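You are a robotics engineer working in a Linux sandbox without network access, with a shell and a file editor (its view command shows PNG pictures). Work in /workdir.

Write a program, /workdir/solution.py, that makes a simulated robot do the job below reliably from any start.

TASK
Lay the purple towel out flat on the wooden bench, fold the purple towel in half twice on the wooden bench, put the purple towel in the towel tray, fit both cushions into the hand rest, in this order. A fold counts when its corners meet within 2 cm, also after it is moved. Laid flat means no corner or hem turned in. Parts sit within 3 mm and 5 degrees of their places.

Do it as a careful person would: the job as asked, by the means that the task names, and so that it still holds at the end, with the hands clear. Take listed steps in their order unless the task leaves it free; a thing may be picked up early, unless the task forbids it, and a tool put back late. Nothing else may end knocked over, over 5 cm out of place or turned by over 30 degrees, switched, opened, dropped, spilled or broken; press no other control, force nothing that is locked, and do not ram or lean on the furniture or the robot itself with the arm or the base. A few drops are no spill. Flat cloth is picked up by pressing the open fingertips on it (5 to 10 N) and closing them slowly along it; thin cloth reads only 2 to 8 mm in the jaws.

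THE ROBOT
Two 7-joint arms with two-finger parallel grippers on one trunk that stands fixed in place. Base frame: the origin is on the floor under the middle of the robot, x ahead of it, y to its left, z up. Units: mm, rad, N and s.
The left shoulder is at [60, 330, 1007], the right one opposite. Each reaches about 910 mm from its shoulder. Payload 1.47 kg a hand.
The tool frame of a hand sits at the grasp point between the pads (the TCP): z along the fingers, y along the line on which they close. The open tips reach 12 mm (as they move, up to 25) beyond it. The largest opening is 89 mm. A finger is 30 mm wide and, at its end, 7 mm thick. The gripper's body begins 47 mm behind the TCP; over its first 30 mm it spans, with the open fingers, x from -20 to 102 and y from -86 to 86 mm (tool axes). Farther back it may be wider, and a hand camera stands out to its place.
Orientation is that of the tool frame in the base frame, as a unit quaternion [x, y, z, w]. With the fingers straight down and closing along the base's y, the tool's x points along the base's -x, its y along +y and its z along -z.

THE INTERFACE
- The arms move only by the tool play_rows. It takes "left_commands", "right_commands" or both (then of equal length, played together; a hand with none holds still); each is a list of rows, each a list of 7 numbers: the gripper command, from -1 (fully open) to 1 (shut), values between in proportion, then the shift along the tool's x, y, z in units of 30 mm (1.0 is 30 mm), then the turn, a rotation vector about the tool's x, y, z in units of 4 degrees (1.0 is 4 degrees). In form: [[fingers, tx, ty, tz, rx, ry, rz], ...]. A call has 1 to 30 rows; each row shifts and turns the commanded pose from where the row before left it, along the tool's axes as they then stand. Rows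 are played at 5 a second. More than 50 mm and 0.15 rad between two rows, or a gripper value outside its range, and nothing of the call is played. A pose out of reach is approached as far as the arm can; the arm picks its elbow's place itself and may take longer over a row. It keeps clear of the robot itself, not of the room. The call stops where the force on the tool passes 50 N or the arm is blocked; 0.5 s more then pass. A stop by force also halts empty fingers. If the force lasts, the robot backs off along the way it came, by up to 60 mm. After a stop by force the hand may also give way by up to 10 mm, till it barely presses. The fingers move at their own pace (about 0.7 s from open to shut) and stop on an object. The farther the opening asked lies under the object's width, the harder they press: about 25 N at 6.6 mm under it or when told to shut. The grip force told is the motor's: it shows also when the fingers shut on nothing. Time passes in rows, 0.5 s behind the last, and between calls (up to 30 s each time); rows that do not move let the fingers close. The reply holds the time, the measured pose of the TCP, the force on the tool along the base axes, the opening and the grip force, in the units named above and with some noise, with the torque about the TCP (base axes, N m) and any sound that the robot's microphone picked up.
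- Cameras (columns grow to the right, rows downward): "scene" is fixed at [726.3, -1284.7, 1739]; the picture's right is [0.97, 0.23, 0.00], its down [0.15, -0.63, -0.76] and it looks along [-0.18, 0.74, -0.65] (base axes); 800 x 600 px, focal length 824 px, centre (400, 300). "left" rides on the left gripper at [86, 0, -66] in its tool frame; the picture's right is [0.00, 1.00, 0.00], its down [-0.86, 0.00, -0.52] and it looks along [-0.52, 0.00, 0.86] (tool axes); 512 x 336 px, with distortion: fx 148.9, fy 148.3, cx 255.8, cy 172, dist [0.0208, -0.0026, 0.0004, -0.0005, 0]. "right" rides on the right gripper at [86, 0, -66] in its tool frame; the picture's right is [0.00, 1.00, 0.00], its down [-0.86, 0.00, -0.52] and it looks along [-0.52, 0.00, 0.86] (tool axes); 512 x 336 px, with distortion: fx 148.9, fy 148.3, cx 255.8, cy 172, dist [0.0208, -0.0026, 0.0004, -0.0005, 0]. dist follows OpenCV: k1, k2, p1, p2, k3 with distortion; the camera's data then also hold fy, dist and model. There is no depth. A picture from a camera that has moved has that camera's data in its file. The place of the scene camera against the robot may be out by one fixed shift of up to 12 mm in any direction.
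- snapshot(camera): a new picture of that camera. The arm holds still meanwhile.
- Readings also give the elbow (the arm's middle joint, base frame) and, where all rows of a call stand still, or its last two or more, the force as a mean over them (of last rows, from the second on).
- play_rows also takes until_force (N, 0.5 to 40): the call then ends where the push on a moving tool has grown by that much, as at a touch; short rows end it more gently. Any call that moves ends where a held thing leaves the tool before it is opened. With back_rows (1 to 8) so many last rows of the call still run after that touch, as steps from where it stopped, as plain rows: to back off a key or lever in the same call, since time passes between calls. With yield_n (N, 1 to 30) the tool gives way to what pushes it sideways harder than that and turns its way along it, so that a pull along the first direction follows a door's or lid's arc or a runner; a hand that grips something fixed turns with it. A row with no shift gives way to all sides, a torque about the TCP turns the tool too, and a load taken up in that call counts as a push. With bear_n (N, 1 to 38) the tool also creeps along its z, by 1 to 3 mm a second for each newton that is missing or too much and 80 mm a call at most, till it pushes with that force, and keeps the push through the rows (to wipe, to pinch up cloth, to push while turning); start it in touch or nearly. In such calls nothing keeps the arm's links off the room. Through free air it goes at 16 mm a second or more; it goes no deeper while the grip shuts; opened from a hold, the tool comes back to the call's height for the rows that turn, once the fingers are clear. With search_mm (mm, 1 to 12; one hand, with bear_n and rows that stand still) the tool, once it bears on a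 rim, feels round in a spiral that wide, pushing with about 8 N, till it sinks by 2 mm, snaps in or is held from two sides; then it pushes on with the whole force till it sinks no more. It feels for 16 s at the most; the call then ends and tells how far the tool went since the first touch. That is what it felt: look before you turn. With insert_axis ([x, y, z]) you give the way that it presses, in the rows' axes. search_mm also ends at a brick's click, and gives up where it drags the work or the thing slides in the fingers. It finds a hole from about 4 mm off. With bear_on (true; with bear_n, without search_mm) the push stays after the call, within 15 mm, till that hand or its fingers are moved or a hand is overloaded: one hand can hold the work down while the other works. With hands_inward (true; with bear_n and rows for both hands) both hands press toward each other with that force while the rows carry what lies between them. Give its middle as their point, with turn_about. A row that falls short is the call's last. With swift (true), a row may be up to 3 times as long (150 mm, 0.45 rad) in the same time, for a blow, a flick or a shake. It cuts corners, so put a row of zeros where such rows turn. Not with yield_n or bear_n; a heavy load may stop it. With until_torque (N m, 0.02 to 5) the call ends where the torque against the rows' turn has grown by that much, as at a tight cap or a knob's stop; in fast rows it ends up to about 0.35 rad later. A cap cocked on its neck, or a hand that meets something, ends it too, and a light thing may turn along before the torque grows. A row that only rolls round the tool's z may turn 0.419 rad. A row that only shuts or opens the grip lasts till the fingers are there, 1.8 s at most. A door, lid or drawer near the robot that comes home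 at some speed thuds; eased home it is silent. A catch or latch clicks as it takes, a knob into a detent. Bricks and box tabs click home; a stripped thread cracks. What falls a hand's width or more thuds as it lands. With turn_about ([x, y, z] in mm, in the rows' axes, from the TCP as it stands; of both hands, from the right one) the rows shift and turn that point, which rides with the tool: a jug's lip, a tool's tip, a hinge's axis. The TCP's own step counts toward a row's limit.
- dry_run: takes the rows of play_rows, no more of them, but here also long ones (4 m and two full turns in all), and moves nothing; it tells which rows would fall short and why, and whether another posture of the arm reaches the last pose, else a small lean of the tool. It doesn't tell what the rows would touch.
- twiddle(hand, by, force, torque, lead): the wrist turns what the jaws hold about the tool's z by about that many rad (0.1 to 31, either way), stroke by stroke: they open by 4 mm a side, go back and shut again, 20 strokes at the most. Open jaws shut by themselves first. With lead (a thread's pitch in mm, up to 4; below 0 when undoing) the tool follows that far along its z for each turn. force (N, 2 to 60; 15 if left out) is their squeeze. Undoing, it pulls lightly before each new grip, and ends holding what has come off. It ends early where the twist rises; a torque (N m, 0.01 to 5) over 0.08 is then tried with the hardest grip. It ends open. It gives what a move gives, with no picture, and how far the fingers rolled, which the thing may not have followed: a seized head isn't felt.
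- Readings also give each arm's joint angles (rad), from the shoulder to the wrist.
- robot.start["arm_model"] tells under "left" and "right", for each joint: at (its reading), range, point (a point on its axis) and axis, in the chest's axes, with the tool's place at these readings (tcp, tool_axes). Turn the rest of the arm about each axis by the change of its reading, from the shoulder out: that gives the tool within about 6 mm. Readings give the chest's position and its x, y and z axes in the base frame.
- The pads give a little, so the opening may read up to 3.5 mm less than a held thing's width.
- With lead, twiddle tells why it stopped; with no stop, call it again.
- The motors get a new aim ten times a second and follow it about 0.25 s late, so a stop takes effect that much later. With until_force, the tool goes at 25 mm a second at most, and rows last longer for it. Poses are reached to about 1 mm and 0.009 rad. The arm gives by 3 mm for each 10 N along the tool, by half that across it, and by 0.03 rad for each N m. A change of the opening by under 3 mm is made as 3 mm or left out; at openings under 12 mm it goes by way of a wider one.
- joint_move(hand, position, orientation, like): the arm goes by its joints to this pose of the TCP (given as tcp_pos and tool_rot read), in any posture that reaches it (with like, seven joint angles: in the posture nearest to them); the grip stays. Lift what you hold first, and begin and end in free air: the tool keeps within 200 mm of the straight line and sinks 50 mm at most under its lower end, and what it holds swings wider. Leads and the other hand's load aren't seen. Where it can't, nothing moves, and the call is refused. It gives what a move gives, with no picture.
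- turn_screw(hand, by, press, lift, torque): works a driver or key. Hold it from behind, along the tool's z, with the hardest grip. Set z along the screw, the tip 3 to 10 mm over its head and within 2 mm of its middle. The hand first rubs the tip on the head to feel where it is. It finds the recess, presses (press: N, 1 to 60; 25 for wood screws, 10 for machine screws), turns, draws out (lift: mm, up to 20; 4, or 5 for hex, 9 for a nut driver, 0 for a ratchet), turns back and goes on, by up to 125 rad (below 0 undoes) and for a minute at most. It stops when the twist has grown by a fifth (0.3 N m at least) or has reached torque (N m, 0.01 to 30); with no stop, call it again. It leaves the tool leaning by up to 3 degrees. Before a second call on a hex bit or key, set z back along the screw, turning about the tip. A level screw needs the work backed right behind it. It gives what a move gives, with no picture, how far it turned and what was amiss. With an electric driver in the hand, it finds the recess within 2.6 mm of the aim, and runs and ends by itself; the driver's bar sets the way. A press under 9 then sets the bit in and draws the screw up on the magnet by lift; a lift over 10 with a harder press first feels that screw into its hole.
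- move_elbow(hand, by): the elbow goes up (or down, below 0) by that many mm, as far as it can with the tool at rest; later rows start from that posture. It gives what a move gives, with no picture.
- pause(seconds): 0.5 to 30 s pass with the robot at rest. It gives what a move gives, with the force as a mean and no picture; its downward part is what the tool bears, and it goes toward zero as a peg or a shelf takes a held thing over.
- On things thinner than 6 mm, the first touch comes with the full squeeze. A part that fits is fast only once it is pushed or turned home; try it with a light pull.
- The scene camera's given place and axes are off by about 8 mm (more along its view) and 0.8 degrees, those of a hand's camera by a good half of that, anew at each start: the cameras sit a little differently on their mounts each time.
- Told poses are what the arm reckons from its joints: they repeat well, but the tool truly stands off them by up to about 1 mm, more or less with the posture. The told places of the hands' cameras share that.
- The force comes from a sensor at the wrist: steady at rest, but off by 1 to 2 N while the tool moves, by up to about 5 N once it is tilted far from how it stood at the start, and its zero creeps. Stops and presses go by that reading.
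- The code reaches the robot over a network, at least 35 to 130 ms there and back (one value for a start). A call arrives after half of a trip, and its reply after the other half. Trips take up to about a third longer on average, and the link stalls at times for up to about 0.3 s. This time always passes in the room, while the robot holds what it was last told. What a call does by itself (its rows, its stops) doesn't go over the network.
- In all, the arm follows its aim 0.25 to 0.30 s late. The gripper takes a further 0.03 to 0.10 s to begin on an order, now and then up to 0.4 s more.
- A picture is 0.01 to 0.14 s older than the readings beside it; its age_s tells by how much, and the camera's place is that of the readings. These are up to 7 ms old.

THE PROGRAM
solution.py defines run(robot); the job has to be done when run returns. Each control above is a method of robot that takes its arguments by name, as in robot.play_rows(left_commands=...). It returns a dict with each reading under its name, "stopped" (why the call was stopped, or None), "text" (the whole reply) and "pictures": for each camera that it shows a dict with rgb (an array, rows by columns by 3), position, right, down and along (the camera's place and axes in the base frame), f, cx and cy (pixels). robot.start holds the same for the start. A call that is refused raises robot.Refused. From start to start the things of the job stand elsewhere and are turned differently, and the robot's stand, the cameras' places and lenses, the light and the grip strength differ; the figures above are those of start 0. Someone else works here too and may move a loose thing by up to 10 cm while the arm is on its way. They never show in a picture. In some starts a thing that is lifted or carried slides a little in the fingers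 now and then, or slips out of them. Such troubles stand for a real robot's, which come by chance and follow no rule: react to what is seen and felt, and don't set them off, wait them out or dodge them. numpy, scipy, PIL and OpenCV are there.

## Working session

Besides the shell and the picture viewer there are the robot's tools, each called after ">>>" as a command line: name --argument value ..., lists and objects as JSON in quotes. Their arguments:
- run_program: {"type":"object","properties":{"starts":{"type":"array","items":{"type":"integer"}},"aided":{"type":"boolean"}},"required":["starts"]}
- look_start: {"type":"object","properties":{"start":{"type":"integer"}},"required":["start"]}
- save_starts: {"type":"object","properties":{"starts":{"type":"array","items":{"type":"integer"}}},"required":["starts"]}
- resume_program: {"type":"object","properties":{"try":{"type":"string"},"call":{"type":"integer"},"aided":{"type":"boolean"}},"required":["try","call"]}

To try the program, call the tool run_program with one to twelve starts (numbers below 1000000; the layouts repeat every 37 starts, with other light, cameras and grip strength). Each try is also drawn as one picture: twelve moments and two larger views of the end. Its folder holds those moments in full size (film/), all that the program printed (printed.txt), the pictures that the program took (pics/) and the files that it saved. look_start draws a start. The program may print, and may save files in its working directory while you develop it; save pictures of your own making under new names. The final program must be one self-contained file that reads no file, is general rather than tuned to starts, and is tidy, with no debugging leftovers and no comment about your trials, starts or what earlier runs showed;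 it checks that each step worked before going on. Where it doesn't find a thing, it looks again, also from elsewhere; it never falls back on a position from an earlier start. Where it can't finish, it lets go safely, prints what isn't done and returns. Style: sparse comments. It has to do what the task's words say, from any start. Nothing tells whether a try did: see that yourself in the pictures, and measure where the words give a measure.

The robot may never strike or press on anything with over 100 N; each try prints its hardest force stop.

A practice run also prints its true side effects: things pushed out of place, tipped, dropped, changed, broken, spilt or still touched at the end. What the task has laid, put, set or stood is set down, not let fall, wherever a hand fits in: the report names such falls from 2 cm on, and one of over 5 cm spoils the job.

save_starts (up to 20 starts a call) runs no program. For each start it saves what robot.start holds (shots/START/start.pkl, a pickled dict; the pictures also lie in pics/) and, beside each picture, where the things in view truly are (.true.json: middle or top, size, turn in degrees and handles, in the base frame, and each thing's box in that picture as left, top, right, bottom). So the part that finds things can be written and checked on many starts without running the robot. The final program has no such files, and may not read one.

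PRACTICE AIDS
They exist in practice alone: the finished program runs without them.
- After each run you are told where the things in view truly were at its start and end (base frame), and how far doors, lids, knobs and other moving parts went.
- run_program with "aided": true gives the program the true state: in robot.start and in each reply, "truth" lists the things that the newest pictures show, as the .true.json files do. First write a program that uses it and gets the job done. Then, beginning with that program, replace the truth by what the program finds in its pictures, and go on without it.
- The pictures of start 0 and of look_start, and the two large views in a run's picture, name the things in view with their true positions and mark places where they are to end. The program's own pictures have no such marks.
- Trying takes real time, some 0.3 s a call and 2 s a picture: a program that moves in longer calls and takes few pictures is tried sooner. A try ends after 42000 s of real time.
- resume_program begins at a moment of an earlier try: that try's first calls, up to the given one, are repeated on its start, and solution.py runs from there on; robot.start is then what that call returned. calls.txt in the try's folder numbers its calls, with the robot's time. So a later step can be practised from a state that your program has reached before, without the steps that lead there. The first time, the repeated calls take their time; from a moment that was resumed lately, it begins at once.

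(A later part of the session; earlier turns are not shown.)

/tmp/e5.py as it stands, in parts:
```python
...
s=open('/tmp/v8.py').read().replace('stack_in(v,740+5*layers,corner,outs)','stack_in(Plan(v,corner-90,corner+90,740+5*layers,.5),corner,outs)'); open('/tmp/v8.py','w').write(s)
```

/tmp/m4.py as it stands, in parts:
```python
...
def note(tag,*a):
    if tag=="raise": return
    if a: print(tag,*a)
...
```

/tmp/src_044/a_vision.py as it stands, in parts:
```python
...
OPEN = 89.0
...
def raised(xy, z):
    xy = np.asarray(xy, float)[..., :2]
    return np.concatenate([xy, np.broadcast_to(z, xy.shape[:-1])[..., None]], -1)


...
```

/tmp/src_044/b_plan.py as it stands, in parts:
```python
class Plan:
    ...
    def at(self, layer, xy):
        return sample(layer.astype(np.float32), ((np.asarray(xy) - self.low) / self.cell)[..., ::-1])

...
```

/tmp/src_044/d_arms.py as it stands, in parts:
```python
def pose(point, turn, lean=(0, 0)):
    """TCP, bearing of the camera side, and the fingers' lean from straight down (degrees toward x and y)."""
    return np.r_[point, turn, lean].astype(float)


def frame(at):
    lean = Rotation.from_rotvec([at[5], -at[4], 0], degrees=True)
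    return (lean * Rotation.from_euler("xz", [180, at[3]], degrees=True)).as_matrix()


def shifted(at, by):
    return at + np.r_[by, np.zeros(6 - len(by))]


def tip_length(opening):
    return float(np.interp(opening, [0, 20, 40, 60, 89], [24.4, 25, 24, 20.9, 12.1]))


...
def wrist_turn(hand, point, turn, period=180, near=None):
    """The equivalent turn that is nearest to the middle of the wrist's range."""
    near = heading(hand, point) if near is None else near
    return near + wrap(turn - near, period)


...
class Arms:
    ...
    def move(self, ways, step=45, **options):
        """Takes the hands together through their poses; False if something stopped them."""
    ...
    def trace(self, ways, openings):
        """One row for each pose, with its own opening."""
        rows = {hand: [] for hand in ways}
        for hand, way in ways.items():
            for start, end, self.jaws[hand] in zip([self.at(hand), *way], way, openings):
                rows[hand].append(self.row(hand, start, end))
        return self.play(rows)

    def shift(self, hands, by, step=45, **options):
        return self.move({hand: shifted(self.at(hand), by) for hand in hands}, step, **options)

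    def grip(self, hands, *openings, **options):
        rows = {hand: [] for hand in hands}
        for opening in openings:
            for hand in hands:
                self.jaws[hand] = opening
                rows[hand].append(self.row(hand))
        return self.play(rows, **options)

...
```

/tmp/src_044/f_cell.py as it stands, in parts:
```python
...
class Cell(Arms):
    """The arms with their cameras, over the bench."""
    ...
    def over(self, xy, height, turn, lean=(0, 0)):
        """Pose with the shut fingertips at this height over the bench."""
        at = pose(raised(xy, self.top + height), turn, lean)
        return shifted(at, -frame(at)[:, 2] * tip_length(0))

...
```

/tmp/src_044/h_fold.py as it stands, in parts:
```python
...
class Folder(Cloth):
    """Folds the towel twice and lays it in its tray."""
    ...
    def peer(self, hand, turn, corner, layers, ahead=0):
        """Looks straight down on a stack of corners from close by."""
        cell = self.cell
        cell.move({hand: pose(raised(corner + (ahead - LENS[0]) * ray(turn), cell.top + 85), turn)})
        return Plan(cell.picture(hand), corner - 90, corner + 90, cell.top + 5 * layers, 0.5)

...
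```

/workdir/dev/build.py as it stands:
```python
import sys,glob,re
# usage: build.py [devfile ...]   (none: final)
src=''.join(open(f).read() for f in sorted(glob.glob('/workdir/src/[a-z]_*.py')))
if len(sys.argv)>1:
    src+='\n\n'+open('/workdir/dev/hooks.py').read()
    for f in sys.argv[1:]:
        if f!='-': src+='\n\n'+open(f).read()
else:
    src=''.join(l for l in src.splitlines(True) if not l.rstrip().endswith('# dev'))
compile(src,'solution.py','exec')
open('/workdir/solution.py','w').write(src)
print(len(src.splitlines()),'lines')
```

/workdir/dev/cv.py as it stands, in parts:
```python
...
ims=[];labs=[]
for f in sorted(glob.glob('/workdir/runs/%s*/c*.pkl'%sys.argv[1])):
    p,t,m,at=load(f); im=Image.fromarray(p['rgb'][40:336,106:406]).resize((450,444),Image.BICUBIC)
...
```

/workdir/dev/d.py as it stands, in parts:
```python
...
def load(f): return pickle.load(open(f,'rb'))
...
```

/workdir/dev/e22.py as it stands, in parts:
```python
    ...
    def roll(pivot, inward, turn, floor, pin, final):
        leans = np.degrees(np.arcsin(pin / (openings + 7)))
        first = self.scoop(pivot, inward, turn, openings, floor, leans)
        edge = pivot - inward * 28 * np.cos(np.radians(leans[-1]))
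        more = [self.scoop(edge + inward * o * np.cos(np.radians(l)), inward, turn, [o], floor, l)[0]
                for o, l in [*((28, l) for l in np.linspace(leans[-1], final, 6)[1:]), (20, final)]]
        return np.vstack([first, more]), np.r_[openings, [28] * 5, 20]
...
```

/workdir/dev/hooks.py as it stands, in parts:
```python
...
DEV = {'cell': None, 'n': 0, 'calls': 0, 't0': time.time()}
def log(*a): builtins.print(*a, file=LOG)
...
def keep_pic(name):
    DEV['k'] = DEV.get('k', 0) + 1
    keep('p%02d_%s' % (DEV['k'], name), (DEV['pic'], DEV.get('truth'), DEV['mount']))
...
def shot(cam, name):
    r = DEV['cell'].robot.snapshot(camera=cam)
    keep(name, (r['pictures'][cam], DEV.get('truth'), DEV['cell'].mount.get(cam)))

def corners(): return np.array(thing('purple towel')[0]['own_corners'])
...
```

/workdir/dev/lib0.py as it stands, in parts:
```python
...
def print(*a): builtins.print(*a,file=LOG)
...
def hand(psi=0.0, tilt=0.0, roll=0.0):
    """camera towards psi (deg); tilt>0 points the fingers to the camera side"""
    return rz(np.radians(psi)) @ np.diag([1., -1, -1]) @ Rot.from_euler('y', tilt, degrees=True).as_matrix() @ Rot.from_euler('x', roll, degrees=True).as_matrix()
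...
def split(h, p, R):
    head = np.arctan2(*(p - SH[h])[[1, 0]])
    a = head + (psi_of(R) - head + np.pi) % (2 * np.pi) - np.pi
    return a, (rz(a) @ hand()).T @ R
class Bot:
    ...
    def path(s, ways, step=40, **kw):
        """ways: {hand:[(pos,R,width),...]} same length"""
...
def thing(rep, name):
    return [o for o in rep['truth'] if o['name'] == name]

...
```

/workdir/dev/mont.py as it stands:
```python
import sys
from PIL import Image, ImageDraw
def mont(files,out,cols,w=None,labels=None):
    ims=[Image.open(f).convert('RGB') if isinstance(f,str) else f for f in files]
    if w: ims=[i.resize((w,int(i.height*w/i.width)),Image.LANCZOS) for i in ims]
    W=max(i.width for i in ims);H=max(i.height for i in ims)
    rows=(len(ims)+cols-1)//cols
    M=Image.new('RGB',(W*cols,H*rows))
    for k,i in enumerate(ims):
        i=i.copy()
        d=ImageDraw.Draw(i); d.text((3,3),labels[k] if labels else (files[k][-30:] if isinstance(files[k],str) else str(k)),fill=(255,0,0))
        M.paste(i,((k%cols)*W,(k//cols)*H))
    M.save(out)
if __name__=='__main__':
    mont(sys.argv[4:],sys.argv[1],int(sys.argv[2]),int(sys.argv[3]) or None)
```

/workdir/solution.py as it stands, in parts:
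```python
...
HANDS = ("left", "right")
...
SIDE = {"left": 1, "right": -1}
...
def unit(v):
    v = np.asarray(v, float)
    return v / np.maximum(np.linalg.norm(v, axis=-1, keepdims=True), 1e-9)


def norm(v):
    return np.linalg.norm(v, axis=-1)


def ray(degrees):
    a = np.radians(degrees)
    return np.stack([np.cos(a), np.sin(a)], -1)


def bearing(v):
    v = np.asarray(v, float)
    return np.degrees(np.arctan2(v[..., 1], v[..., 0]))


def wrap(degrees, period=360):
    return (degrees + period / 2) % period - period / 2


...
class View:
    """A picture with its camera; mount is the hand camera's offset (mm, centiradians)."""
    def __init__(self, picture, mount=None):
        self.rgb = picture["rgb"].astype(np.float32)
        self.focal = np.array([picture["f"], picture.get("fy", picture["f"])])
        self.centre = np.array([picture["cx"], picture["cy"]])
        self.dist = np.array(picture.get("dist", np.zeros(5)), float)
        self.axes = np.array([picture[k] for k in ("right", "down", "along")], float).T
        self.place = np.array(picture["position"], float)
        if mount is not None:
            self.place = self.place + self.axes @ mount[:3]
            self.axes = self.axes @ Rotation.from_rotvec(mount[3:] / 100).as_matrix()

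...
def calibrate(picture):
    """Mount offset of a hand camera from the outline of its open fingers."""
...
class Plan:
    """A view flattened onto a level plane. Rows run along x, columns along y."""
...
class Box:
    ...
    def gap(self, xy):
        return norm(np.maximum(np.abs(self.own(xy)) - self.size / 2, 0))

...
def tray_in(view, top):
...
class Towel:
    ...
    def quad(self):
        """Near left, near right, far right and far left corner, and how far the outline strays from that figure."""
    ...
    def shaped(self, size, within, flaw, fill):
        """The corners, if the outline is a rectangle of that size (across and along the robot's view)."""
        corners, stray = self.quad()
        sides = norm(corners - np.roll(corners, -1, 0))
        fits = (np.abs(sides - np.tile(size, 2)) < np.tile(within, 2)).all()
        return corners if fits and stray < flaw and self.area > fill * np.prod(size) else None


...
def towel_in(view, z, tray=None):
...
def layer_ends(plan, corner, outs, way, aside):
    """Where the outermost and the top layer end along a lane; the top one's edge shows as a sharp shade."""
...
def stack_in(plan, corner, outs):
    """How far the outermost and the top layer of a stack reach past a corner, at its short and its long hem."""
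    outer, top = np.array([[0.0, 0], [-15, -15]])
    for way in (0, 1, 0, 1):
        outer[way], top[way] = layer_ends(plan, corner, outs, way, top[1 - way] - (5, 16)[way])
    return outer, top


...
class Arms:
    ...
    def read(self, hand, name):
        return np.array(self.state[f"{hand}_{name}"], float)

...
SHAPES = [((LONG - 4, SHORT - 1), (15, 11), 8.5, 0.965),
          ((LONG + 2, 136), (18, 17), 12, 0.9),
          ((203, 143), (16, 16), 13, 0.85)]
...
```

View /workdir/runs/044_start104/film.png

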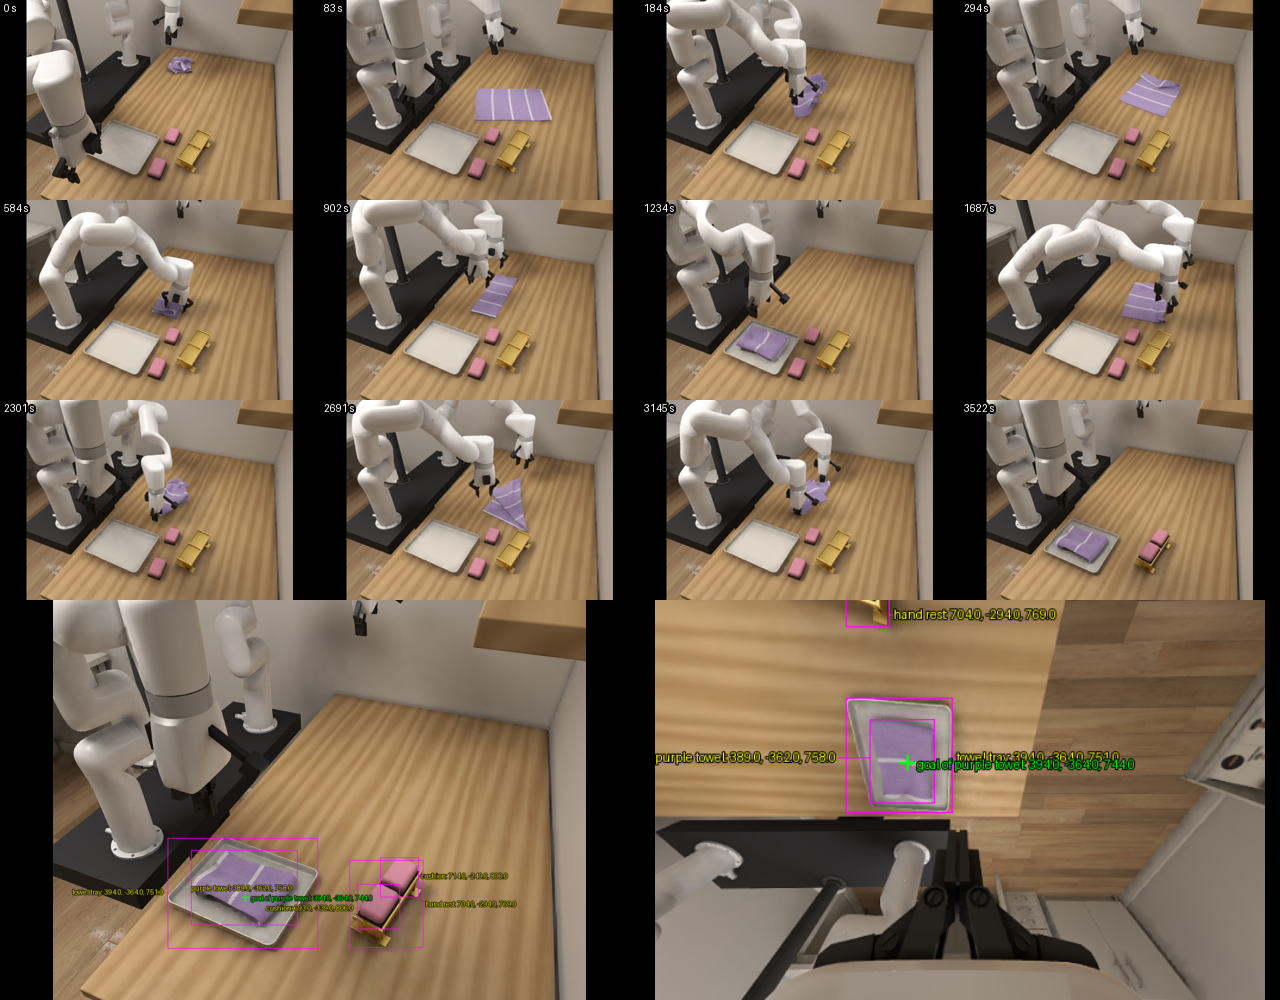

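```bash
cd /workdir && cat dev/d.py; cat > /tmp/r1.py <<'E'
import sys,glob,json,os,pickle
from PIL import Image
src=open('/workdir/solution.py').read() if len(sys.argv)<3 or sys.argv[2]!='old' else open('/tmp/solution_044.py').read()
exec(src)
np.set_printoptions(precision=0,suppress=True,legacy='1.25')
def pic(f):
    p=json.load(open(f[:-4]+'.json')); p['rgb']=np.array(Image.open(f).convert('RGB')); return p
OUT=[]
for d in sorted(glob.glob('/workdir/runs/%s*'%sys.argv[1])):
    mount={h:calibrate(pic(d+'/pics/000_%s.png'%h)) for h in HANDS}
    fs=sorted(glob.glob(d+'/pics/*.png'),key=lambda f:int(os.path.basename(f).split('_')[0]))[3:]
    line=[];stage=0;tray=None;corners=None;towel=None;over=0;aims=0;last=None
    for f in fs[1:]:
        p=pic(f); hand='left' if 'left' in f else 'right'; v=View(p,mount[hand]); z=p['position'][2]-740; n=os.path.basename(f)[:-4]
        X=-np.array(p['down'])*0.8558-np.array(p['along'])*0.5173; Z=-np.array(p['down'])*0.5173+np.array(p['along'])*0.8558
        if z>345:
            if stage: line.append('\n   ')
            stage=0; towel=towel_in(v,745,tray); line.append('.')
            if towel: corners=towel.quad()[0]
        elif z>270 and hand=='left':
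            towel=towel_in(v,750 if stage==1 else 760,tray); c,stray=towel.quad(); sides=norm(c-np.roll(c,-1,0))
            ok=towel.shaped(*SHAPES[min(stage,2)]) is not None
            line.append('L%d%s'%(stage,'' if ok else '!%s s%.0f a%.2f'%(sides,stray,towel.area/np.prod(SHAPES[min(stage,2)][0])))); corners=c
        elif z>270:
            t=tray_in(v,740)
            if t: tray=t
            last=v
        elif abs(z-152)<4 and Z[2]<-.999:
            turn=bearing(X); cam=np.array(p['position'][:2]); nl,nr,fr,fl=corners
            if hand=='right' and cam[1]<-200 and abs(wrap(turn-125))<3 and tray.gap(cam)<10:
                outs=ray(wrap(tray.turn,180)+np.array([180,90])); plan=Plan(v,cam-90,cam+90,760,.5)
                o,t=stack_in(plan,cam,outs); fa=np.subtract(*layer_ends(plan,cam,outs,0,t[1]-25))
                ok=norm((o-t)/(19,14))<=1 and fa<=19
                line.append('T%s f%.0f%s[%s]'%(o-t,fa,'' if ok else '!',n)); stage=3; OUT.append((d,n,'T',p,mount[hand],cam,outs,ok))
            elif stage==2 or (stage==1 and line[-1].startswith(('L1','b'))):
                stage=2; mate=cam-28*ray(turn); outs=np.array([unit(nr-nl),-unit(fl-nl)])
                o,t=stack_in(Plan(v,mate-90,mate+90,760,.5),mate,outs); ok=norm((o-np.minimum(t,(-over,0)))/(18,25))<=1
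                line.append('F2%s%s%s'%(o-t,o-(-over,0),'' if ok else '![%s]'%n)); OUT.append((d,n,'F2',p,mount[hand],mate,outs,ok))
            else:
                stage=1; hem=unit(fr-fl)*SIDE[hand]; outs=np.array([-hem,unit(nl-fl if hand=='left' else nr-fr)])
                o,t=stack_in(Plan(v,cam-90,cam+90,750,.5),cam,outs); ok=norm((o-np.minimum(t,0))/(19,17))<=1
                if hand=='right': over=max(o[0],0)
                line.append('F1%s%s%s%s'%(hand[0],o-t,o,'' if ok else '![%s]'%n)); OUT.append((d,n,'F1'+hand[0],p,mount[hand],cam,outs,ok))
        elif hand=='left': line.append('b' if stage else 'a')
    print(d[-3:],' '.join(line).replace('. ','.').replace('. ','.').replace('.]',']'))
pickle.dump(OUT,open('/tmp/checks_%s.pkl'%sys.argv[1],'wb'))
E
python3 /tmp/r1.py 044
```

```text
import sys,glob,pickle,os,json
sys.path.insert(0,'/workdir/dev')
for f in sorted(glob.glob('/workdir/src/[a-y]_*.py')): exec(compile(open(f).read(),f,'exec'))
P={}
def note(*a): pass
from PIL import Image
from mont import mont
np.set_printoptions(precision=2, suppress=True, linewidth=200)
def load(f): return pickle.load(open(f,'rb'))
def rect(v,c,half,z,res=0.5,yaw=0):
    hx,hy=(half,half) if np.isscalar(half) else half
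    a,b=np.meshgrid(np.arange(-hx,hx,res),np.arange(hy,-hy,-res))
    Q=raised(np.array(c[:2])+a[...,None]*ray(yaw)+b[...,None]*ray(yaw+90),z)
    uv=v.project(Q).astype(np.float32)
    return np.clip(cv2.remap(v.rgb,uv[...,0],uv[...,1],cv2.INTER_CUBIC),0,255).astype(np.uint8)
def thing(t,n): return [o for o in t if o['name']==n]
def draw(t,truth=None,size=None,extra=()):
    pl=t.plan; im=np.clip(pl.rgb,0,255).astype(np.uint8)
    k=1.0
    im=np.ascontiguousarray(im[::-1,::-1]); H,W=im.shape[:2]
    def px(p): q=(np.array(p[:2])-pl.low)/pl.cell; return int(round(W-1-q[1])),int(round(H-1-q[0]))
    for p in t.line[::2]:
        x,y=px(p); im[np.clip(y,0,H-1),np.clip(x,0,W-1)]=(255,0,0)
    for tp in t.tips:
        cv2.circle(im,px(tp.point),3,(0,255,0),1)
        if tp.sure>0.2: cv2.line(im,px(tp.point),px(tp.point+tp.hems[tp.long]*60*tp.sure),(0,160,0),3)
        cv2.putText(im,'%.2f %d'%(tp.grade,tp.angle),tuple(np.add(px(tp.point+tp.out*18),(-25,0)).tolist()),0,0.4,(0,0,0),1,cv2.LINE_AA)
        cv2.putText(im,'%d %d'%tuple(tp.runs),tuple(np.add(px(tp.point+tp.out*18),(-25,12)).tolist()),0,0.35,(0,0,120),1,cv2.LINE_AA)
    if truth:
        for o in thing(truth,'purple towel'):
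            for i,c in enumerate(o['own_corners']):
                cv2.drawMarker(im,px(c),(0,0,255),cv2.MARKER_CROSS,7); cv2.putText(im,str(i),px(c),0,0.4,(0,255,255),1)
    for p in extra: cv2.circle(im,px(p),12,(255,255,0),4)
    return Image.fromarray(im)
100 ....a a F1l[0.0][-4.6] F1r[0.0][4.2] L1 b F2[14.2][12.-4] 
    .L0![202.137.195.139] s4 a0.25 T[18.1] f16[146_right] 
    .
101 ....a a a F1l[0.0][-8.14] F1r[0.1][8.2] L1 b F2[12.12][13.-5] 
    .L0![203.141.196.138] s6 a0.25 T[21.12] f18![143_right] 
    ............a a F1l[0.0][-12. 6] F1r[0.2][8.4] L1 b F2[13.0][12.-5] L2 
    .....a a F1l[7.0][-1.0] F1r[0.0][5.2] L1 b F2[12.0][12.-0] L2 T[23.0] f22![504_right] 
    .........a a a F1l[0.0][-8.6] F1r[0.0][8.2] L1 b F2[14.7][13.-2] L2 T[16.4] f14[672_right] 
    .
102 ....a a F1l[0.0][ 0.30]![092_left] 
    ....a a F1l[0.0][-6.6] F1r[0.0][6.2] L1 b F2[14.4][ 7.-6] 
    .L0![200.136.196.141] s4 a0.25 T[15.11] f14![218_right] 
    .......a a F1l[0.0][-8.2] F1r[0.0][2.4] L1 b F2[10.0][ 6.-6] L2 T[0.6] f0[375_right] 
    .
103 ....a a F1l[0.0][-9.2] F1r[0.2][6.0] L1 b F2[12.2][10.0] 
    .L0![200.134.196.142] s4 a0.25 T[14.2] f12[145_right] 
    .
104 ....a a F1l[0.0][-8.26]![092_left] 
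    ...........a a F1l[0.0][-4.4] F1r[0.0][2.4] L1 b F2[15.0][8.0] 
    .L0![203.140.195.138] s8 a0.25 T[26.0] f23![330_right] 
    .........a a F1l[4.0][-2.4] F1r[0.0][9.6] L1 b F2[14.1][18.-6]![479_left] 
    ........a a F1l[0.0][-7.12] F1r[0.0][8.4] L1 b F2[14.10][15.0] L2 T[14.18] f12![640_right] 
    ..........a a F1l[9.0][-2.5] F1r[0.0][8.3] L1 b b F2[16.0][19.0]![797_left] 
    .........a a F1l[0.0][-10. 8] F1r[0.0][8.6] L1 b b b F2[ 0.16][ 4.-1] L2 T[14.25] f14![985_right] 
    .......a a F1l[0.0][-8.4] F1r[0.0][0.2] L1 b F2[12.0][ 4.-2] L2 
    ........a a F1l[0.0][-9.3] F1r[0.0][8.5] L1 b b F2[17.4][17.-1] L2 T[16.18] f14![1293_right] 
    .........a F1l[2.0][-5.4] F1r[0.0][6.2] L1 b F2[11.0][14.-6] L2 T[22.4] f20![1469_right] 
    .............a a F1l[0.0][-10. 3] F1r[0.0][7.4] L1 b F2[12.6][16.1] L2 T[0.9] f0[1694_right] 
    .
105 ....a a F1l[0.0][-6.4] F1r[0.1][3.3] L1 b F2[12.2][ 6.-3] 
    .L0![202.135.194.140] s4 a0.25 T[19.3] f16![147_right] 
    .
106 .....a a F1l[0.0][-6.4] F1r[0.2][6.1] L1 b F2[12.2][12.-4] 
    ..L0![204.139.193.143] s5 a0.25 T[17.10] f16![158_right] 
    ......a a F1l[6.0][0.1] F1r[0.0][6.4] L1 b F2[12.2][14.-3] L2 T[19.0] f18![308_right] 
    ......a a F1l[5.0][-2.0] F1r[0.0][6.0] L1 b F2[10.6][12.-6] L2 T[18.9] f18![447_right] 
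    .....a a F1l[0.0][-7.3] F1r[0.0][8.4] L1 b F2[12.7][12.-4] L2 T[18.6] f18![571_right] 
    .....a a F1l[0.0][-12. 4] F1r[0.1][7.1] L1 b F2[13.7][10.-1] L2 T[16.11] f14![692_right] 
    ......a a F1l[12.3][-2.2] F1r[0.0][4.0] L1 b F2[10.0][10.2] L2 T[11.0] f10[832_right] 
    .
107 ....a a a F1l[0.0][-5.4] F1r[0.2][ 9.-0] L1 b F2[13.0][13.-4] 
    .L0![200.134.198.142] s5 a0.26 T[16.0] f16[148_right] 
    .
108 .....a a F1l[0.0][-8.2] F1r[0.0][6.1] L1 b F2[12.8][14.-0] 
    .L0![206.140.194.140] s4 a0.25 T[ 0.12] f0[161_right] 
    .
109 ....a a F1l[0.8][0.2] F1r[6.2][ 1.-2] L1 b F2[14.0][9.4] 
    .L0![200.143.192.143] s9 a0.26 T[25.10] f23![141_right] 
    .......a a F1l[2.3][-2.0] F1r[0.0][-0.3] L1 b F2[20.0][13.0]![273_left] 
    ....a a a F1l[0.0][-0.0] F1r[0.2][2.2] L1 b b F2[24.1][7.5]![359_left] 
    ......a F1l[4.0][-2.3] F1r[0.0][8.5] L1 b F2[16.1][18.-3] L2 T[24.0] f23![489_right] 
    ......a F1l[4.0][-2.0] F1r[0.0][4.8] L1 b F2[14.1][ 8.-4] L2 T[12.8] f12[621_right] 
    .
110 ....a a F1l[16.18][4.4]![088_left] 
    .....a a F1l[12.0][3.2] F1r[0.0][10.2] L1 b b F2[14.6][16.6] 
    .L0![208.139.194.138] s8 a0.25 T[12.6] f14[229_right] 
    .
111 ....a a F1l[0.0][-6.5] F1r[0.5][8.0] L1 b b F2[26.10][19.5]![113_left] 
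    ....a F1l[5.0][-2.-2] F1r[0.0][4.5] L1 b F2[11.0][11.-2] 
    .L0![203.140.195.141] s5 a0.26 T[12.3] f12[229_right] 
    .
```

>>> save_starts --starts '[109,101]'

```text
shots/109: start.pkl, pics/000_scene.true.json, pics/000_right.true.json, pics/000_left.true.json
shots/101: start.pkl, pics/000_scene.true.json, pics/000_right.true.json, pics/000_left.true.json
```

```bash
cd /workdir && python3 - <<'E'
import glob,os
for s,n in ((109,'141_right'),(101,'143_right')):
    d='runs/044_start%d'%s
    fs=sorted(glob.glob(d+'/pics/*.png'),key=lambda f:int(os.path.basename(f).split('_')[0]))[3:]
    calls=[l for l in open(d+'/calls.txt') if 'snapshot' in l]
    i=[os.path.basename(f)[:-4] for f in fs].index(n); print(s,calls[i-2:i+2])
E
cat > dev/e27.py <<'E'
def stack(tag):
    shot('scene', 'tmp'); C = corners().astype(float)
    if 'order' not in DEV:
        k = int(np.argmin(C[:, 2]))
        if C[k, 2] > 750: k = int(np.argmax(C[:, 2])) ^ 1
        DEV['order'] = [k, 3 - k, (3 - k) ^ 1, k ^ 1]
    C = C[DEV['order']]; T = thing('towel tray')[0]; outs = ray(wrap(T['yaw'] + 90, 180) + np.array([180, 90]))
    Q = C[:, :2] @ outs.T
    log('R', tag, 'D %.1f' % norm(Q[:, None] - Q).max(), 'rel4', np.round(Q[:3] - Q[3]).astype(int).tolist(), 'z', (C[:, 2] - 744).astype(int).tolist(), 'L4', (C[3, :2] - T['centre'][:2]) @ outs.T, 'tray', T['centre'][:2], T['yaw'])
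    return C, outs
def wipe(cell, start, by, force, turn, step=4):
    cell.jaws['right'] = 0
    cell.move({'right': cell.over(start, 70, turn)}, 25)
    cell.move({'right': cell.over(start, 36, turn)}, 12)
    cell.grip(['right'], *[0] * 6, bear_n=force); note('press'); log('   tip', cell.at('right')[2] - tip_length(0) - 744)
    cell.shift(['right'], by, step, bear_n=force); note('wiped'); log('   tip', cell.at('right')[2] - tip_length(0) - 744)
    cell.shift(['right'], [0, 0, 40], 15)
def view(cell, C, name):
    cell.jaws['right'] = OPEN
    Folder(cell).peer('right', 125, C[3, :2], 4); keep_pic(name)
def run(robot):
    try:
        cell = Cell(robot); cell.top = 740.0
        trial(cell)
    except Exception:
        log(traceback.format_exc())
E
cat > dev/x.py <<'E'
def trial(cell):
    C, outs = stack('start')
    for k in range(2):
        wipe(cell, C[3, :2] - (45, 30) @ outs, np.array([15, 5]) @ outs, 2, 90)
        C, outs = stack('wipe')
    view(cell, C, 'end')
E
python3 dev/build.py dev/e27.py dev/x.py
```

```text
109 ['110 224.3 s snapshot\n', '112 225.4 s snapshot\n', '114 229.8 s snapshot\n', '117 235.3 s snapshot\n']
101 ['113 216.2 s snapshot\n', '115 217.4 s snapshot\n', '117 221.8 s snapshot\n', '120 227.3 s snapshot\n']
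1636 lines
```

>>> resume_program --try "044_start109" --call 114 --aided true

```text
start 109: the program ran to its end; ended at 246 s after 15 calls; force stops 0; side effects: none; picture: runs/046_start109/film.png
truly, at the start (base frame, mm): purple towel middle [380.0, 243.0, 762.0], its own corners [[303.0, 310.0, 743.0], [369.0, 189.0, 743.0], [483.0, 181.0, 743.0], [354.0, 322.0, 757.0]], 26% lying open; wooden bench top [630.0, -95.0, 740.0], turned 90.0 degrees; mani tray top [400.0, -450.0, 744.0], turned -88.0 degrees; hand rest middle [739.0, -498.0, 769.0], turned -163.0 degrees; cushion middle [605.0, -364.0, 756.0], turned -84.0 degrees; cushion middle [588.0, -482.0, 756.0], turned -86.0 degrees; towel tray middle [400.0, -450.0, 751.0], turned -88.0 degrees
truly, at the end (base frame, mm): purple towel middle [394.0, -449.0, 759.0], its own corners [[299.0, -393.0, 759.0], [303.0, -389.0, 754.0], [296.0, -375.0, 747.0], [319.0, -387.0, 766.0]], 25% lying open; wooden bench top [630.0, -95.0, 740.0], turned 90.0 degrees; mani tray top [400.0, -450.0, 744.0], turned -88.0 degrees; hand rest middle [739.0, -498.0, 769.0], turned -163.0 degrees; cushion middle [605.0, -364.0, 756.0], turned -84.0 degrees; cushion middle [588.0, -482.0, 756.0], turned -86.0 degrees; towel tray middle [400.0, -450.0, 751.0], turned -88.0 degrees
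```

```bash
cd /workdir; cat > /tmp/l.sh <<'E'
d=$(ls -d /workdir/runs/* | tail -1); echo $d; grep -v '^ *T \[\|^mount' $d/log.txt | cut -c1-200
E
sh /tmp/l.sh
```

```text
/workdir/runs/046_start109
R start D 26.8 rel4 [[24, 13], [17, -1], [20, -5]] z [3, 10, 15, 22] L4 [77.8 65.8] tray [400.0, -450.0] -88.0
[4] press t=235.0 wall=1331 r [ 365.6 -415.1  795.2   89.9    0.2   -0. ] sw0 F[-0.3  0.1 -0.4] w0.0 g19
   tip 26.800000000000068
[5] wiped t=236.5 wall=1343 r [ 350.1 -410.7  790.9   89.9    0.2   -0. ] sw0 F[-0.2  0.2 -0.6] w0.0 g19
   tip 22.5
R wipe D 25.9 rel4 [[23, 13], [16, -1], [20, -5]] z [3, 10, 15, 22] L4 [78.8 65.8] tray [400.0, -450.0] -88.0
[10] press t=241.8 wall=1366 r [ 364.5 -415.6  794.7   90.2   -0.2   -0. ] sw0 F[-0.6  0.1 -0.1] w0.0 g19
   tip 26.300000000000068
[11] wiped t=243.2 wall=1377 r [ 349.  -411.5  791.9   90.1   -0.2   -0. ] sw1 F[-0.2  0.  -0.6] w0.0 g19
   tip 23.5
R wipe D 25.9 rel4 [[23, 13], [16, -1], [20, -5]] z [3, 10, 15, 22] L4 [78.8 65.8] tray [400.0, -450.0] -88.0
```

```bash
cd /workdir && cat >> dev/e27.py <<'E'
def slide(cell, start, by, height, turn, step=4, lean=(0, 0), jaws=0):
    cell.jaws['right'] = jaws
    cell.move({'right': cell.over(start, 60, turn, lean)}, 25)
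    cell.move({'right': cell.over(start, height + 4, turn, lean)}, 8); note('press')
    cell.shift(['right'], by, step); note('wiped'); stack('under')
    cell.shift(['right'], [0, 0, 35], 15)
E
cat > dev/x.py <<'E'
def trial(cell):
    C, outs = stack('start')
    for z in (20, 17, 14):
        slide(cell, C[3, :2] - (45, 30) @ outs, np.array([15, 5]) @ outs, z, 90)
        C, outs = stack('wipe %d' % z)
    view(cell, C, 'end')
E
python3 dev/build.py dev/e27.py dev/x.py
```

```text
1642 lines
```

>>> resume_program --try "044_start109" --call 114 --aided true

```text
start 109: the program ran to its end; ended at 249 s after 21 calls; force stops 0; side effects: none; picture: runs/047_start109/film.png
truly, at the start (base frame, mm): purple towel middle [380.0, 243.0, 762.0], its own corners [[303.0, 310.0, 743.0], [369.0, 189.0, 743.0], [483.0, 181.0, 743.0], [354.0, 322.0, 757.0]], 26% lying open; wooden bench top [630.0, -95.0, 740.0], turned 90.0 degrees; mani tray top [400.0, -450.0, 744.0], turned -88.0 degrees; hand rest middle [739.0, -498.0, 769.0], turned -163.0 degrees; cushion middle [605.0, -364.0, 756.0], turned -84.0 degrees; cushion middle [588.0, -482.0, 756.0], turned -86.0 degrees; towel tray middle [400.0, -450.0, 751.0], turned -88.0 degrees
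truly, at the end (base frame, mm): purple towel middle [360.0, -437.0, 758.0], its own corners [[263.0, -390.0, 779.0], [265.0, -385.0, 772.0], [269.0, -372.0, 747.0], [277.0, -382.0, 781.0]], 25% lying open; wooden bench top [630.0, -95.0, 740.0], turned 90.0 degrees; mani tray top [400.0, -450.0, 744.0], turned -88.0 degrees; hand rest middle [739.0, -498.0, 769.0], turned -163.0 degrees; cushion middle [605.0, -364.0, 756.0], turned -84.0 degrees; cushion middle [588.0, -482.0, 756.0], turned -86.0 degrees; towel tray middle [400.0, -450.0, 751.0], turned -88.0 degrees
```

```bash
cd /workdir; sh /tmp/l.sh
```

```text
/workdir/runs/047_start109
R start D 26.8 rel4 [[24, 13], [17, -1], [20, -5]] z [3, 10, 15, 22] L4 [77.8 65.8] tray [400.0, -450.0] -88.0
[3] press t=233.6 wall=12 r [ 365.8 -415.7  788.7   90.1    0.2    0. ] sw0 F[-0.3  0.1  0. ] w0.0 g19
[4] wiped t=235.0 wall=31 r [ 350.5 -410.7  788.4   90.1    0.3    0. ] sw0 F[-0.1  0.  -0.2] w0.0 g19
R under D 24.2 rel4 [[21, 13], [13, -2], [17, -5]] z [3, 10, 15, 25] L4 [92.7 67.3] tray [400.0, -450.0] -88.0
R wipe 20 D 23.9 rel4 [[20, 14], [13, -2], [17, -5]] z [3, 10, 15, 23] L4 [92.7 66.3] tray [400.0, -450.0] -88.0
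[9] press t=239.1 wall=61 r [ 351.1 -415.6  785.1   89.6    0.2   -0. ] sw0 F[-0.2  0.4  0.9] w0.0 g18
[10] wiped t=240.5 wall=82 r [ 335.7 -411.   785.2   89.6    0.2   -0. ] sw1 F[ 0.2 -0.3  0.8] w0.0 g19
R under D 24.6 rel4 [[22, 12], [14, -2], [18, -5]] z [3, 10, 15, 27] L4 [106.6  70.8] tray [400.0, -450.0] -88.0
R wipe 17 D 22.8 rel4 [[20, 12], [13, -2], [16, -6]] z [3, 10, 15, 23] L4 [108.6  70.8] tray [400.0, -450.0] -88.0
[15] press t=244.7 wall=106 r [ 335.6 -412.   783.3   90.2   -0.1    0.1] sw1 F[-0.5  0.8  2.6] w0.0 g19
[16] wiped t=246.1 wall=128 r [ 320.6 -408.   783.3   90.2    0.1   -0.1] sw1 F[1.1 0.1 2.3] w0.0 g19
R under D 17.9 rel4 [[13, 9], [15, -2], [16, -7]] z [3, 29, 36, 36] L4 [115.5  73.1] tray [400.0, -450.0] -88.0
R wipe 14 D 19.0 rel4 [[8, 10], [12, -3], [14, -8]] z [3, 28, 35, 37] L4 [120.6  72.3] tray [400.0, -450.0] -88.0
```

```bash
cd /workdir && cat dev/ca.py; python3 dev/ca.py 043 | cut -c1-260
```

```text
import sys,glob,re,ast,numpy as np
def ray(a): return np.array([np.cos(np.radians(a)),np.sin(np.radians(a))])
rows=[]
for r in sys.argv[1:]:
  for f in sorted(glob.glob('/workdir/runs/%s_start*/log.txt'%r),key=lambda f:int(f.split('start')[1].split('/')[0])):
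    L=open(f).read().split('\n'); s=f.split('start')[1].split('/')[0]
    def T(i):
        return np.array(ast.literal_eval(re.search(r'T (\[\[.*\]\])',L[i]).group(1)),float)
    for i,l in enumerate(L):
        if not l.startswith('V '): continue
        j=max(k for k in range(i) if ' T [[' in L[k]); C=T(j)
        a=int(np.argmin(C[:,2])); o=[a,3-a,(3-a)^1,a^1]
        def show(C,ang):
            B=np.array([ray(ang),ray(ang-90)]); D=np.linalg.norm(C[:,None,:2]-C[:,:2],axis=-1).max()
            return '%2.0f '%D+' '.join('%3.0f,%3.0f'%tuple(B@(C[k,:2]-C[o[0],:2])) for k in o[1:])
        out=['%2s %-14s'%(s,l[2:]),show(C,-90)]; w=[]; t0=None
        for k in range(i+1,len(L)):
            m=re.match(r'\[\d+\] (\w+) .* r \[([^\]]*)\].* w([\d.]+)',L[k])
            if L[k].startswith('* check'): out.append(re.sub(r' +',' ',L[k][15:])); break
            if not m or ' T [[' not in L[k+1]: continue
            t=float(m.group(2).split()[3]); t0=t if t0 is None else t0
            if m.group(1) in('shut','turned','over'): w.append(m.group(3))
            if m.group(1) in ('shut','released') or (m.group(1)=='gate' and 'g' in sys.argv[0]): out.append(show(T(k+1),-90+(t-t0+0)))
        print(' | '.join(out),' '.join(w))
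 1 78             | 12   9, -1  10,  6   4, -3 | 13   9, -2  10,  6  -1, -0 | 21   9, -2   7, 11  -6, 13 |  [13. 0.5] 0.0 16.7 15.2 15.2
 9 78             | 13   5,  3  11,  7  -0,  1 | 16   6,  3  11,  7   1, -5 | 15   5, -8   8, -3  -2,-14 |  [ 0. 17.5] 0.0 15.5 14.4 14.4
14 72             | 14   2, -2  10, -1  -3, -5 | 14   2, -2  10, -1  -4, -2 | 17  -1, -3   9, -1  -8, -0 |  [18. 2.5] 16.5 14.8 13.7 13.7
18 72             | 15   5, -3  10,  5  -4, -1 | 15   6, -3  11,  7  -3,  1 | 17   3, -3  10,  4  -7,  4 |  [17. 0.5] 14.0 17.2 14.4 13.9
21 78             | 13   8, -4  12,  6   4,  0 | 14   8, -4  12,  7   3, -0 | 15  -2,-15   1, -5  -9, -9 |  [12.5 7. ] 0.0 16.3 15.1 14.8
23 78             | 11  10, -2   9,  3   5, -7 | 12   9, -3   9,  4  -0, -4 | 19   2,-17   0,-10 -16,-11 |  [18. 10.] 13.5 15.1 14.0 13.3
24 72             | 17   4,  2  15,  7   4,  2 | 16   4,  1  15,  6   4,  3 | 21   2,  2  12, 12  -8, 18 |  [21. 0.] 20.5 15.3 14.4 14.4
```

```bash
cd /workdir && ls runs | cut -c1-3 | uniq | tr '\n' ' '; ls runs/043_start*/ | head -40 | tr '\n' ' '; d=$(ls -d runs/043_start* | head -2 | tail -1); grep -n -A60 'check left 4' $d/log.txt | cut -c1-220 | head -70
```

```text
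003 004 005 006 007 008 009 010 011 012 013 014 015 016 017 018 019 020 021 022 023 024 025 026 027 028 029 030 031 032 033 034 035 036 037 038 040 041 042 043 044 046 047 runs/043_start1/: c01_press1l.pkl c02_press1r.pkl c03_shut1l.pkl c04_shut1r.pkl c05_press2l.pkl c06_shut2l.pkl calls.txt d091_2l.pkl film film.png k074_2l.pkl k076_2r.pkl k096_4l.pkl k124_4r.pkl log.txt mount.pkl p01_tray.pkl pics printed.txt solution.py v01.pkl v02.pkl v03.pkl v04.pkl v05.pkl v06.pkl v07.pkl  runs/043_start12/: c01_press1l.pkl c02_press1r.pkl c03_shut1l.pkl c04_shut1r.pkl calls.txt film film.png k073_2l.pkl log.txt mount.pkl 
```

```bash
cd /workdir && python3 dev/ca.py 040 041 042 | cut -c1-200; grep -A48 'check left 4' runs/043_start24/log.txt | cut -c1-200 | grep -v 'TXT\|look\|sides' | head -42
```

```text
* check left 4 [13.5  1.5] [13.5  1. ]
* raise left 2 -0.19
       T [[417, -170, 754], [422, -159, 749], [424, -155, 743], [422, -159, 769]] open 0.26 top 781
V 72 
* raise right 7 0.42
[111] down t=194.1 wall=1175 r [ 530.4 -110.6  760.2   85.1   -8.     0.7] sw2 F[-0.1  0.2  2.4] w88.8 g1
       T [[417, -170, 754], [422, -159, 749], [424, -155, 743], [422, -159, 770]] open 0.26 top 781
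[113] shut t=200.7 wall=1265 r [ 505.3 -107.9  770.4   85.4  -26.4    2. ] sw0 F[-2.7  0.9  6. ] w15.3 g28
       T [[420, -170, 754], [425, -159, 749], [426, -155, 743], [423, -159, 768]] open 0.22 top 803
[114] turned t=205.3 wall=1338 r [ 527.  -144.   786.5  -12.7    2.9   11.8] sw7 F[-0.7  0.2  0.5] w14.4 g26
       T [[453, -82, 753], [465, -85, 749], [470, -86, 743], [465, -76, 764]] open 0.20 top 826
[115] gate t=207.8 wall=1378 r [ 434.4 -275.7  817.9  -13.4   -2.6  -11.3] sw0 F[ 0.4  0.8 -0.3] w14.4 g26
       T [[359, -238, 748], [372, -247, 747], [377, -250, 743], [374, -228, 752]] open 0.17 top 857
[116] over t=210.5 wall=1424 r [ 426.3 -422.3  820.1  -13.3   -2.9  -11.9] sw1 F[ 0.8  0.8 -0.4] w14.4 g26
       T [[348, -384, 747], [358, -404, 753], [362, -410, 748], [369, -372, 750]] open 0.17 top 859
[117] in t=213.0 wall=1466 r [ 420.2 -494.8  777.3  -13.2    7.9   32.7] sw17 F[-1.4  1.3  0.3] w14.4 g26
       T [[360, -399, 759], [365, -414, 754], [367, -416, 748], [382, -399, 767]] open 0.22 top 806
[118] opened t=215.6 wall=1497 r [ 413.5 -512.7  769.6  -13.2    2.2   11. ] sw15 F[-0.4  0.7  0.8] w76.0 g1
       T [[352, -403, 759], [359, -416, 754], [361, -418, 748], [373, -401, 767]] open 0.25 top 788
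[119] released t=217.1 wall=1507 r [ 413.2 -512.1  839.8  -13.2    2.2   10.8] sw1 F[-0.7  0.2 -0.7] w75.6 g0
       T [[351, -404, 759], [359, -416, 754], [361, -418, 748], [372, -401, 766]] open 0.26 top 788
* raise right 4 -0.93
       T [[351, -404, 759], [359, -416, 754], [361, -418, 748], [372, -401, 766]] open 0.26 top 788
* inside [-31.1 -33.1] [0.2 3.6]
* check right 4 [21.  0.] 20.5
[129] end t=233.5 wall=1542
       T [[351, -404, 759], [359, -416, 754], [361, -418, 748], [372, -401, 766]] open 0.26 top 788Traceback (most recent call last):
  File "/workdir/dev/ca.py", line 11, in <module>
    j=max(k for k in range(i) if ' T [[' in L[k]); C=T(j)
ValueError: max() iterable argument is empty
```

```bash
cd /workdir && cat > /tmp/st.py <<'E'
import sys,glob,re,ast,numpy as np
def ray(a): return np.array([np.cos(np.radians(a)),np.sin(np.radians(a))])
for r in sys.argv[1:]:
  for f in sorted(glob.glob('/workdir/runs/%s_start*/log.txt'%r),key=lambda f:int(f.split('start')[1].split('/')[0])):
    L=open(f).read().split('\n'); s=f.split('start')[1].split('/')[0]
    def T(i): return np.array(ast.literal_eval(re.search(r'T (\[\[.*\]\])',L[i]).group(1)),float)
    for i,l in enumerate(L):
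        if not l.startswith('V '): continue
        js=[k for k in range(i) if ' T [[' in L[k]]
        if not js: continue
        C=T(js[-1]); a=int(np.argmin(C[:,2])); o=[a,3-a,(3-a)^1,a^1]
        def show(C,ang):
            B=np.array([ray(ang),ray(ang-90)]); Q=C[o,:2]@B.T; D=np.linalg.norm(Q[:,None]-Q,axis=-1).max()
            return '%3.0f%3.0f%3.0f/%3.0f%3.0f%3.0f'%(*np.diff(Q[:,0]),*np.diff(Q[:,1])),D
        out=[r+' %2s'%s,show(C,-90)[0]]; t0=None
        for k in range(i+1,len(L)):
            m=re.match(r'\[\d+\] (\w+) .* r \[([^\]]*)\].* w([\d.]+)',L[k])
            if L[k].startswith('* check'): break
            if not m or ' T [[' not in L[k+1]: continue
            t=float(m.group(2).split()[3]); t0=t if t0 is None else t0
            if m.group(1) in ('turned','over','released'): sh,D=show(T(k+1),-90+t-t0); out.append(sh)
            if m.group(1)=='released': out.append('%.0f %s'%(D,l[2:12])); break
        print(' |'.join(out))
E
echo 'u:2-1,3-2,4-3 / v: same;  before | turned | over | released'; python3 /tmp/st.py 038 040 041 042 043
```

```text
u:2-1,3-2,4-3 / v: same;  before | turned | over | released
040 43 |  8-387-11/ -4 -6-21 |  9-388-10/ -5 -6-16 |399 {'way': 13
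040 43 |-10389  9/-16 29 -5 | -9384 -7/ -9 24-16 |385 {'way': 13
040 43 | -7-368 -9/-16  1 -9 | 11-383-12/ -0-11 -9 |396 {'way': 13
040 43 | 11-383-12/  0-13 -9 | 30-343-41/ 30-43 19 |385 {'way': 13
041  0 |  7  3-10/  0  3 -1 |  6  3-14/ -0  1 -0 |  4  7-19/ -2  5 10 | -0  3-19/ -6  3  1 |19 None None
041  0 |  4  3-12/  2  2 -4 |  5  3-12/  2  2 -1 |  6  6-14/ -1  5  9 |  5  2-11/ -1  0 -4 |12 None None
041  3 |  1  6-12/  3 -6 -5 |  2  6-15/  3 -4  7 |  4  7-20/  5 -2 17 |  2  5-21/  4 -5  4 |21 None None
041  3 |  3  5-10/ -2  1 -1 |  1  4-11/ -3  2  2 | -7  6 -9/-25  2  5 | -3  3-10/-34 -1-11 |48 None None
041  6 |  3  4 -9/ -3  6 -7 |  4  5-21/ -3  7  6 |  5  9-21/ -1  6 13 |  5  4-23/ -4  5  3 |23 None None
041  6 |  0 20-17/  5 -3 -5 |  0 18-23/  5 -1  6 |  5 20-20/  3  0 12 |  3 18-27/  3  0  3 |27 None None
041 10 |  6  5-11/  0 -1 -6 |  5  4-15/ -1  2  8 |  6  5-16/  1  7 14 |  4  2-16/  0  3  5 |17 None None
041 10 | 10  5-15/ -2 -3 -3 |  4  5-29/ -5 -4  6 |  2  8-26/-14 -3  8 |  5  7-33/-14 -6 -5 |33 None None
041 15 |  0  7-14/  6 -2 -4 |  2  5-15/  6 -0 -1 |  3  7-15/  3  7  4 |  2  1-15/  3  2 -4 |16 None None
041 17 |  8  5-10/  4 -1 -4 |  8  6-10/  4  1  1 | 11  7-14/  4  3  9 |  7  4-11/  2 -1 -5 |12 None None
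041 28 | -1  9-12/  3  1  2 | -1  8-20/  5  3 13 |  1 10-18/  5  4 18 |  1  6-20/  3  1  7 |21 None None
041 28 |  0 22-16/  0 -1 -3 | -1 20-18/  0 -4  3 | -7 23-18/ -8 -1 14 | -7 19-22/-10 -3  7 |23 None None
041 33 |  5 10-13/  1  3 -6 |  6 10-10/ -1  4 -5 |  6 13-13/  2  2  9 |  4 10-13/  0  4 -2 |14 None None
041 54 |  6 10 -9/  0  2 -4 |  5 10-14/ -1  1  2 |  4 14-20/ -4  2 16 | -3 13-21/ -7  1  4 |21 None None
041 63 |  5  2 -8/  1  6  2 |  5  3-14/  0  6 -0 |  2  6-18/ -1  8  8 | -1  3-19/ -5  4  2 |19 None None
041 63 |  7  6-16/  0 -1 -3 |  6  7-15/ -2  4  1 |  6  8-14/ -5  7  7 |  6  3-13/ -6  2 -1 |13 None None
041 71 |  5  7-12/  2 -1 -3 |  5  5-14/  1  1  7 |  7  6-15/ -0  5 13 |  7  4-15/ -1 -0  2 |15 None None
041 71 |  2  9-14/  1  1 -2 |  2 11-15/  1  1  6 |  3  9-14/ -2  8 13 |  2  1-14/ -4  2  4 |15 None None
042  1 | 10 10-15/ -1  1 -3 |  3 10-22/ -3  1 10 | -0 11-19/-12  1 11 |  2  5-19/-15  2 -2 |19 None 
042  2 | 14  2 -7/ -1  2-12 | 12  4-12/ -5  7 -4 | 14  5-14/ -4 10  3 | 13  2-14/ -4  6 -3 |15 None 
042  7 |  4  8 -6/ -2 -6  7 |  3  5-14/ -1 -7  9 | -0 12 -9/-19-11 12 |  2  9-16/-28-11  6 |41 None 
042  8 | 10  4 -8/ -2  6 -7 | 10  4-15/ -3  8  2 | 10  6-19/ -1 12  9 |  8  1-18/ -2  7 -1 |18 None 
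042  9 |  7  5 -7/ -5  2 -4 |  4  4-13/ -6  1 -2 | -7  5 -8/-23  2 -1 | -1  0-12/-25  1 -8 |35 None 
042 11 | 12  0  0/ -2  2-10 |  9  2 -5/ -4  8 -7 | 11  3 -7/ -2 13  2 | 11 -2 -8/ -3  8 -7 |11 None 
042 12 |  7  7 -9/ -4  8 -7 |  7  6-12/ -4  9 -3 |  4 12-15/-12 12  7 |  4  7-16/-16  9 -4 |16 None 
042 13 |  8 17-19/  0 -4 -1 |  7 14-14/ -2-12  6 |  7 15-14/ -2 -2 13 |  7 14-16/ -3 -2  8 |21 None 
042 14 |  4  3 -3/ -3 -2  4 |  2  2-17/ -5 -1 19 |  4  4-18/-22  5 21 |  4  2-23/-26  1 19 |30 None 
042 16 | 10  6 -9/ -1  4 -3 | 10  7-15/ -5  4  8 | 11  9-18/ -2  7 10 | 10  6-20/ -3  3  5 |20 None 
043  1 |  9  1 -6/ -1  7 -9 |  7  4-14/ -3  9  7 | 10  5-13/ -0 14 12 |  9 -2-13/ -2 13  1 |21 78 
043  9 |  5  6-11/  3  4 -6 |  7  5-12/  2  4 -6 |  6  6-10/ -5 10  8 |  5  2-10/ -8  5-11 |15 78 
043 14 |  2  8-13/ -2  1 -4 |  1  8-14/  1  2  4 |  1 15-16/ -0  4 14 | -1 10-17/ -3  2  0 |17 72 
043 18 |  5  5-14/ -3  8 -6 |  5  8-13/ -2 10  0 |  5 13-15/ -1 14  8 |  3  8-17/ -3  7 -0 |17 72 
043 21 |  8  4 -8/ -4 10 -6 |  8  6 -7/ -4 12 -8 | -1  9 -7/-12 15  1 | -2  3-10/-15 10 -4 |15 78 
043 23 | 10 -1 -4/ -2  5-10 |  8  1-12/ -5  6  1 | -0  4-15/-13 11  8 |  2 -2-16/-17  6 -0 |19 78 
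043 24 |  4 11-11/  2  5 -5 |  5 12-11/  0  1  8 |  5 13-19/  5 18 15 |  2 10-20/  2 11  6 |21 72 
```

```bash
cd /workdir && cat >> dev/e27.py <<'E'
def stretch(cell, start, way, height, lo=15, hi=75, tilt=0.0, n=8):
    """inner finger at start, outer one moves along way"""
    turn = wrist_turn('right', start, bearing(way) + 90)
    ops = np.linspace(lo, hi, n); st = []
    for o in ops:
        lean = -np.degrees(np.arcsin(tilt / (o + 7)))
        at = pose(raised(start + way * (o + 7) / 2, 744 + height), turn, -way * lean)
        st.append(shifted(at, -frame(at)[:, 2] * tip_length(o)))
    cell.jaws['right'] = lo
    cell.move({'right': shifted(st[0], [0, 0, 40])}, 25)
    cell.move({'right': st[0]}, 10); note('press')
    cell.trace({'right': st}, ops); note('wiped'); stack('under')
    cell.shift(['right'], [0, 0, 35], 15)
E
cat > dev/x.py <<'E'
def trial(cell):
    C, outs = stack('start')
    for u in (95, 150, 95):
        stretch(cell, C[3, :2] - (u, 30) @ outs, outs[0], 18)
        C, outs = stack('stretch %d' % u)
    view(cell, C, 'end')
E
python3 dev/build.py dev/e27.py dev/x.py
```

```text
1655 lines
```

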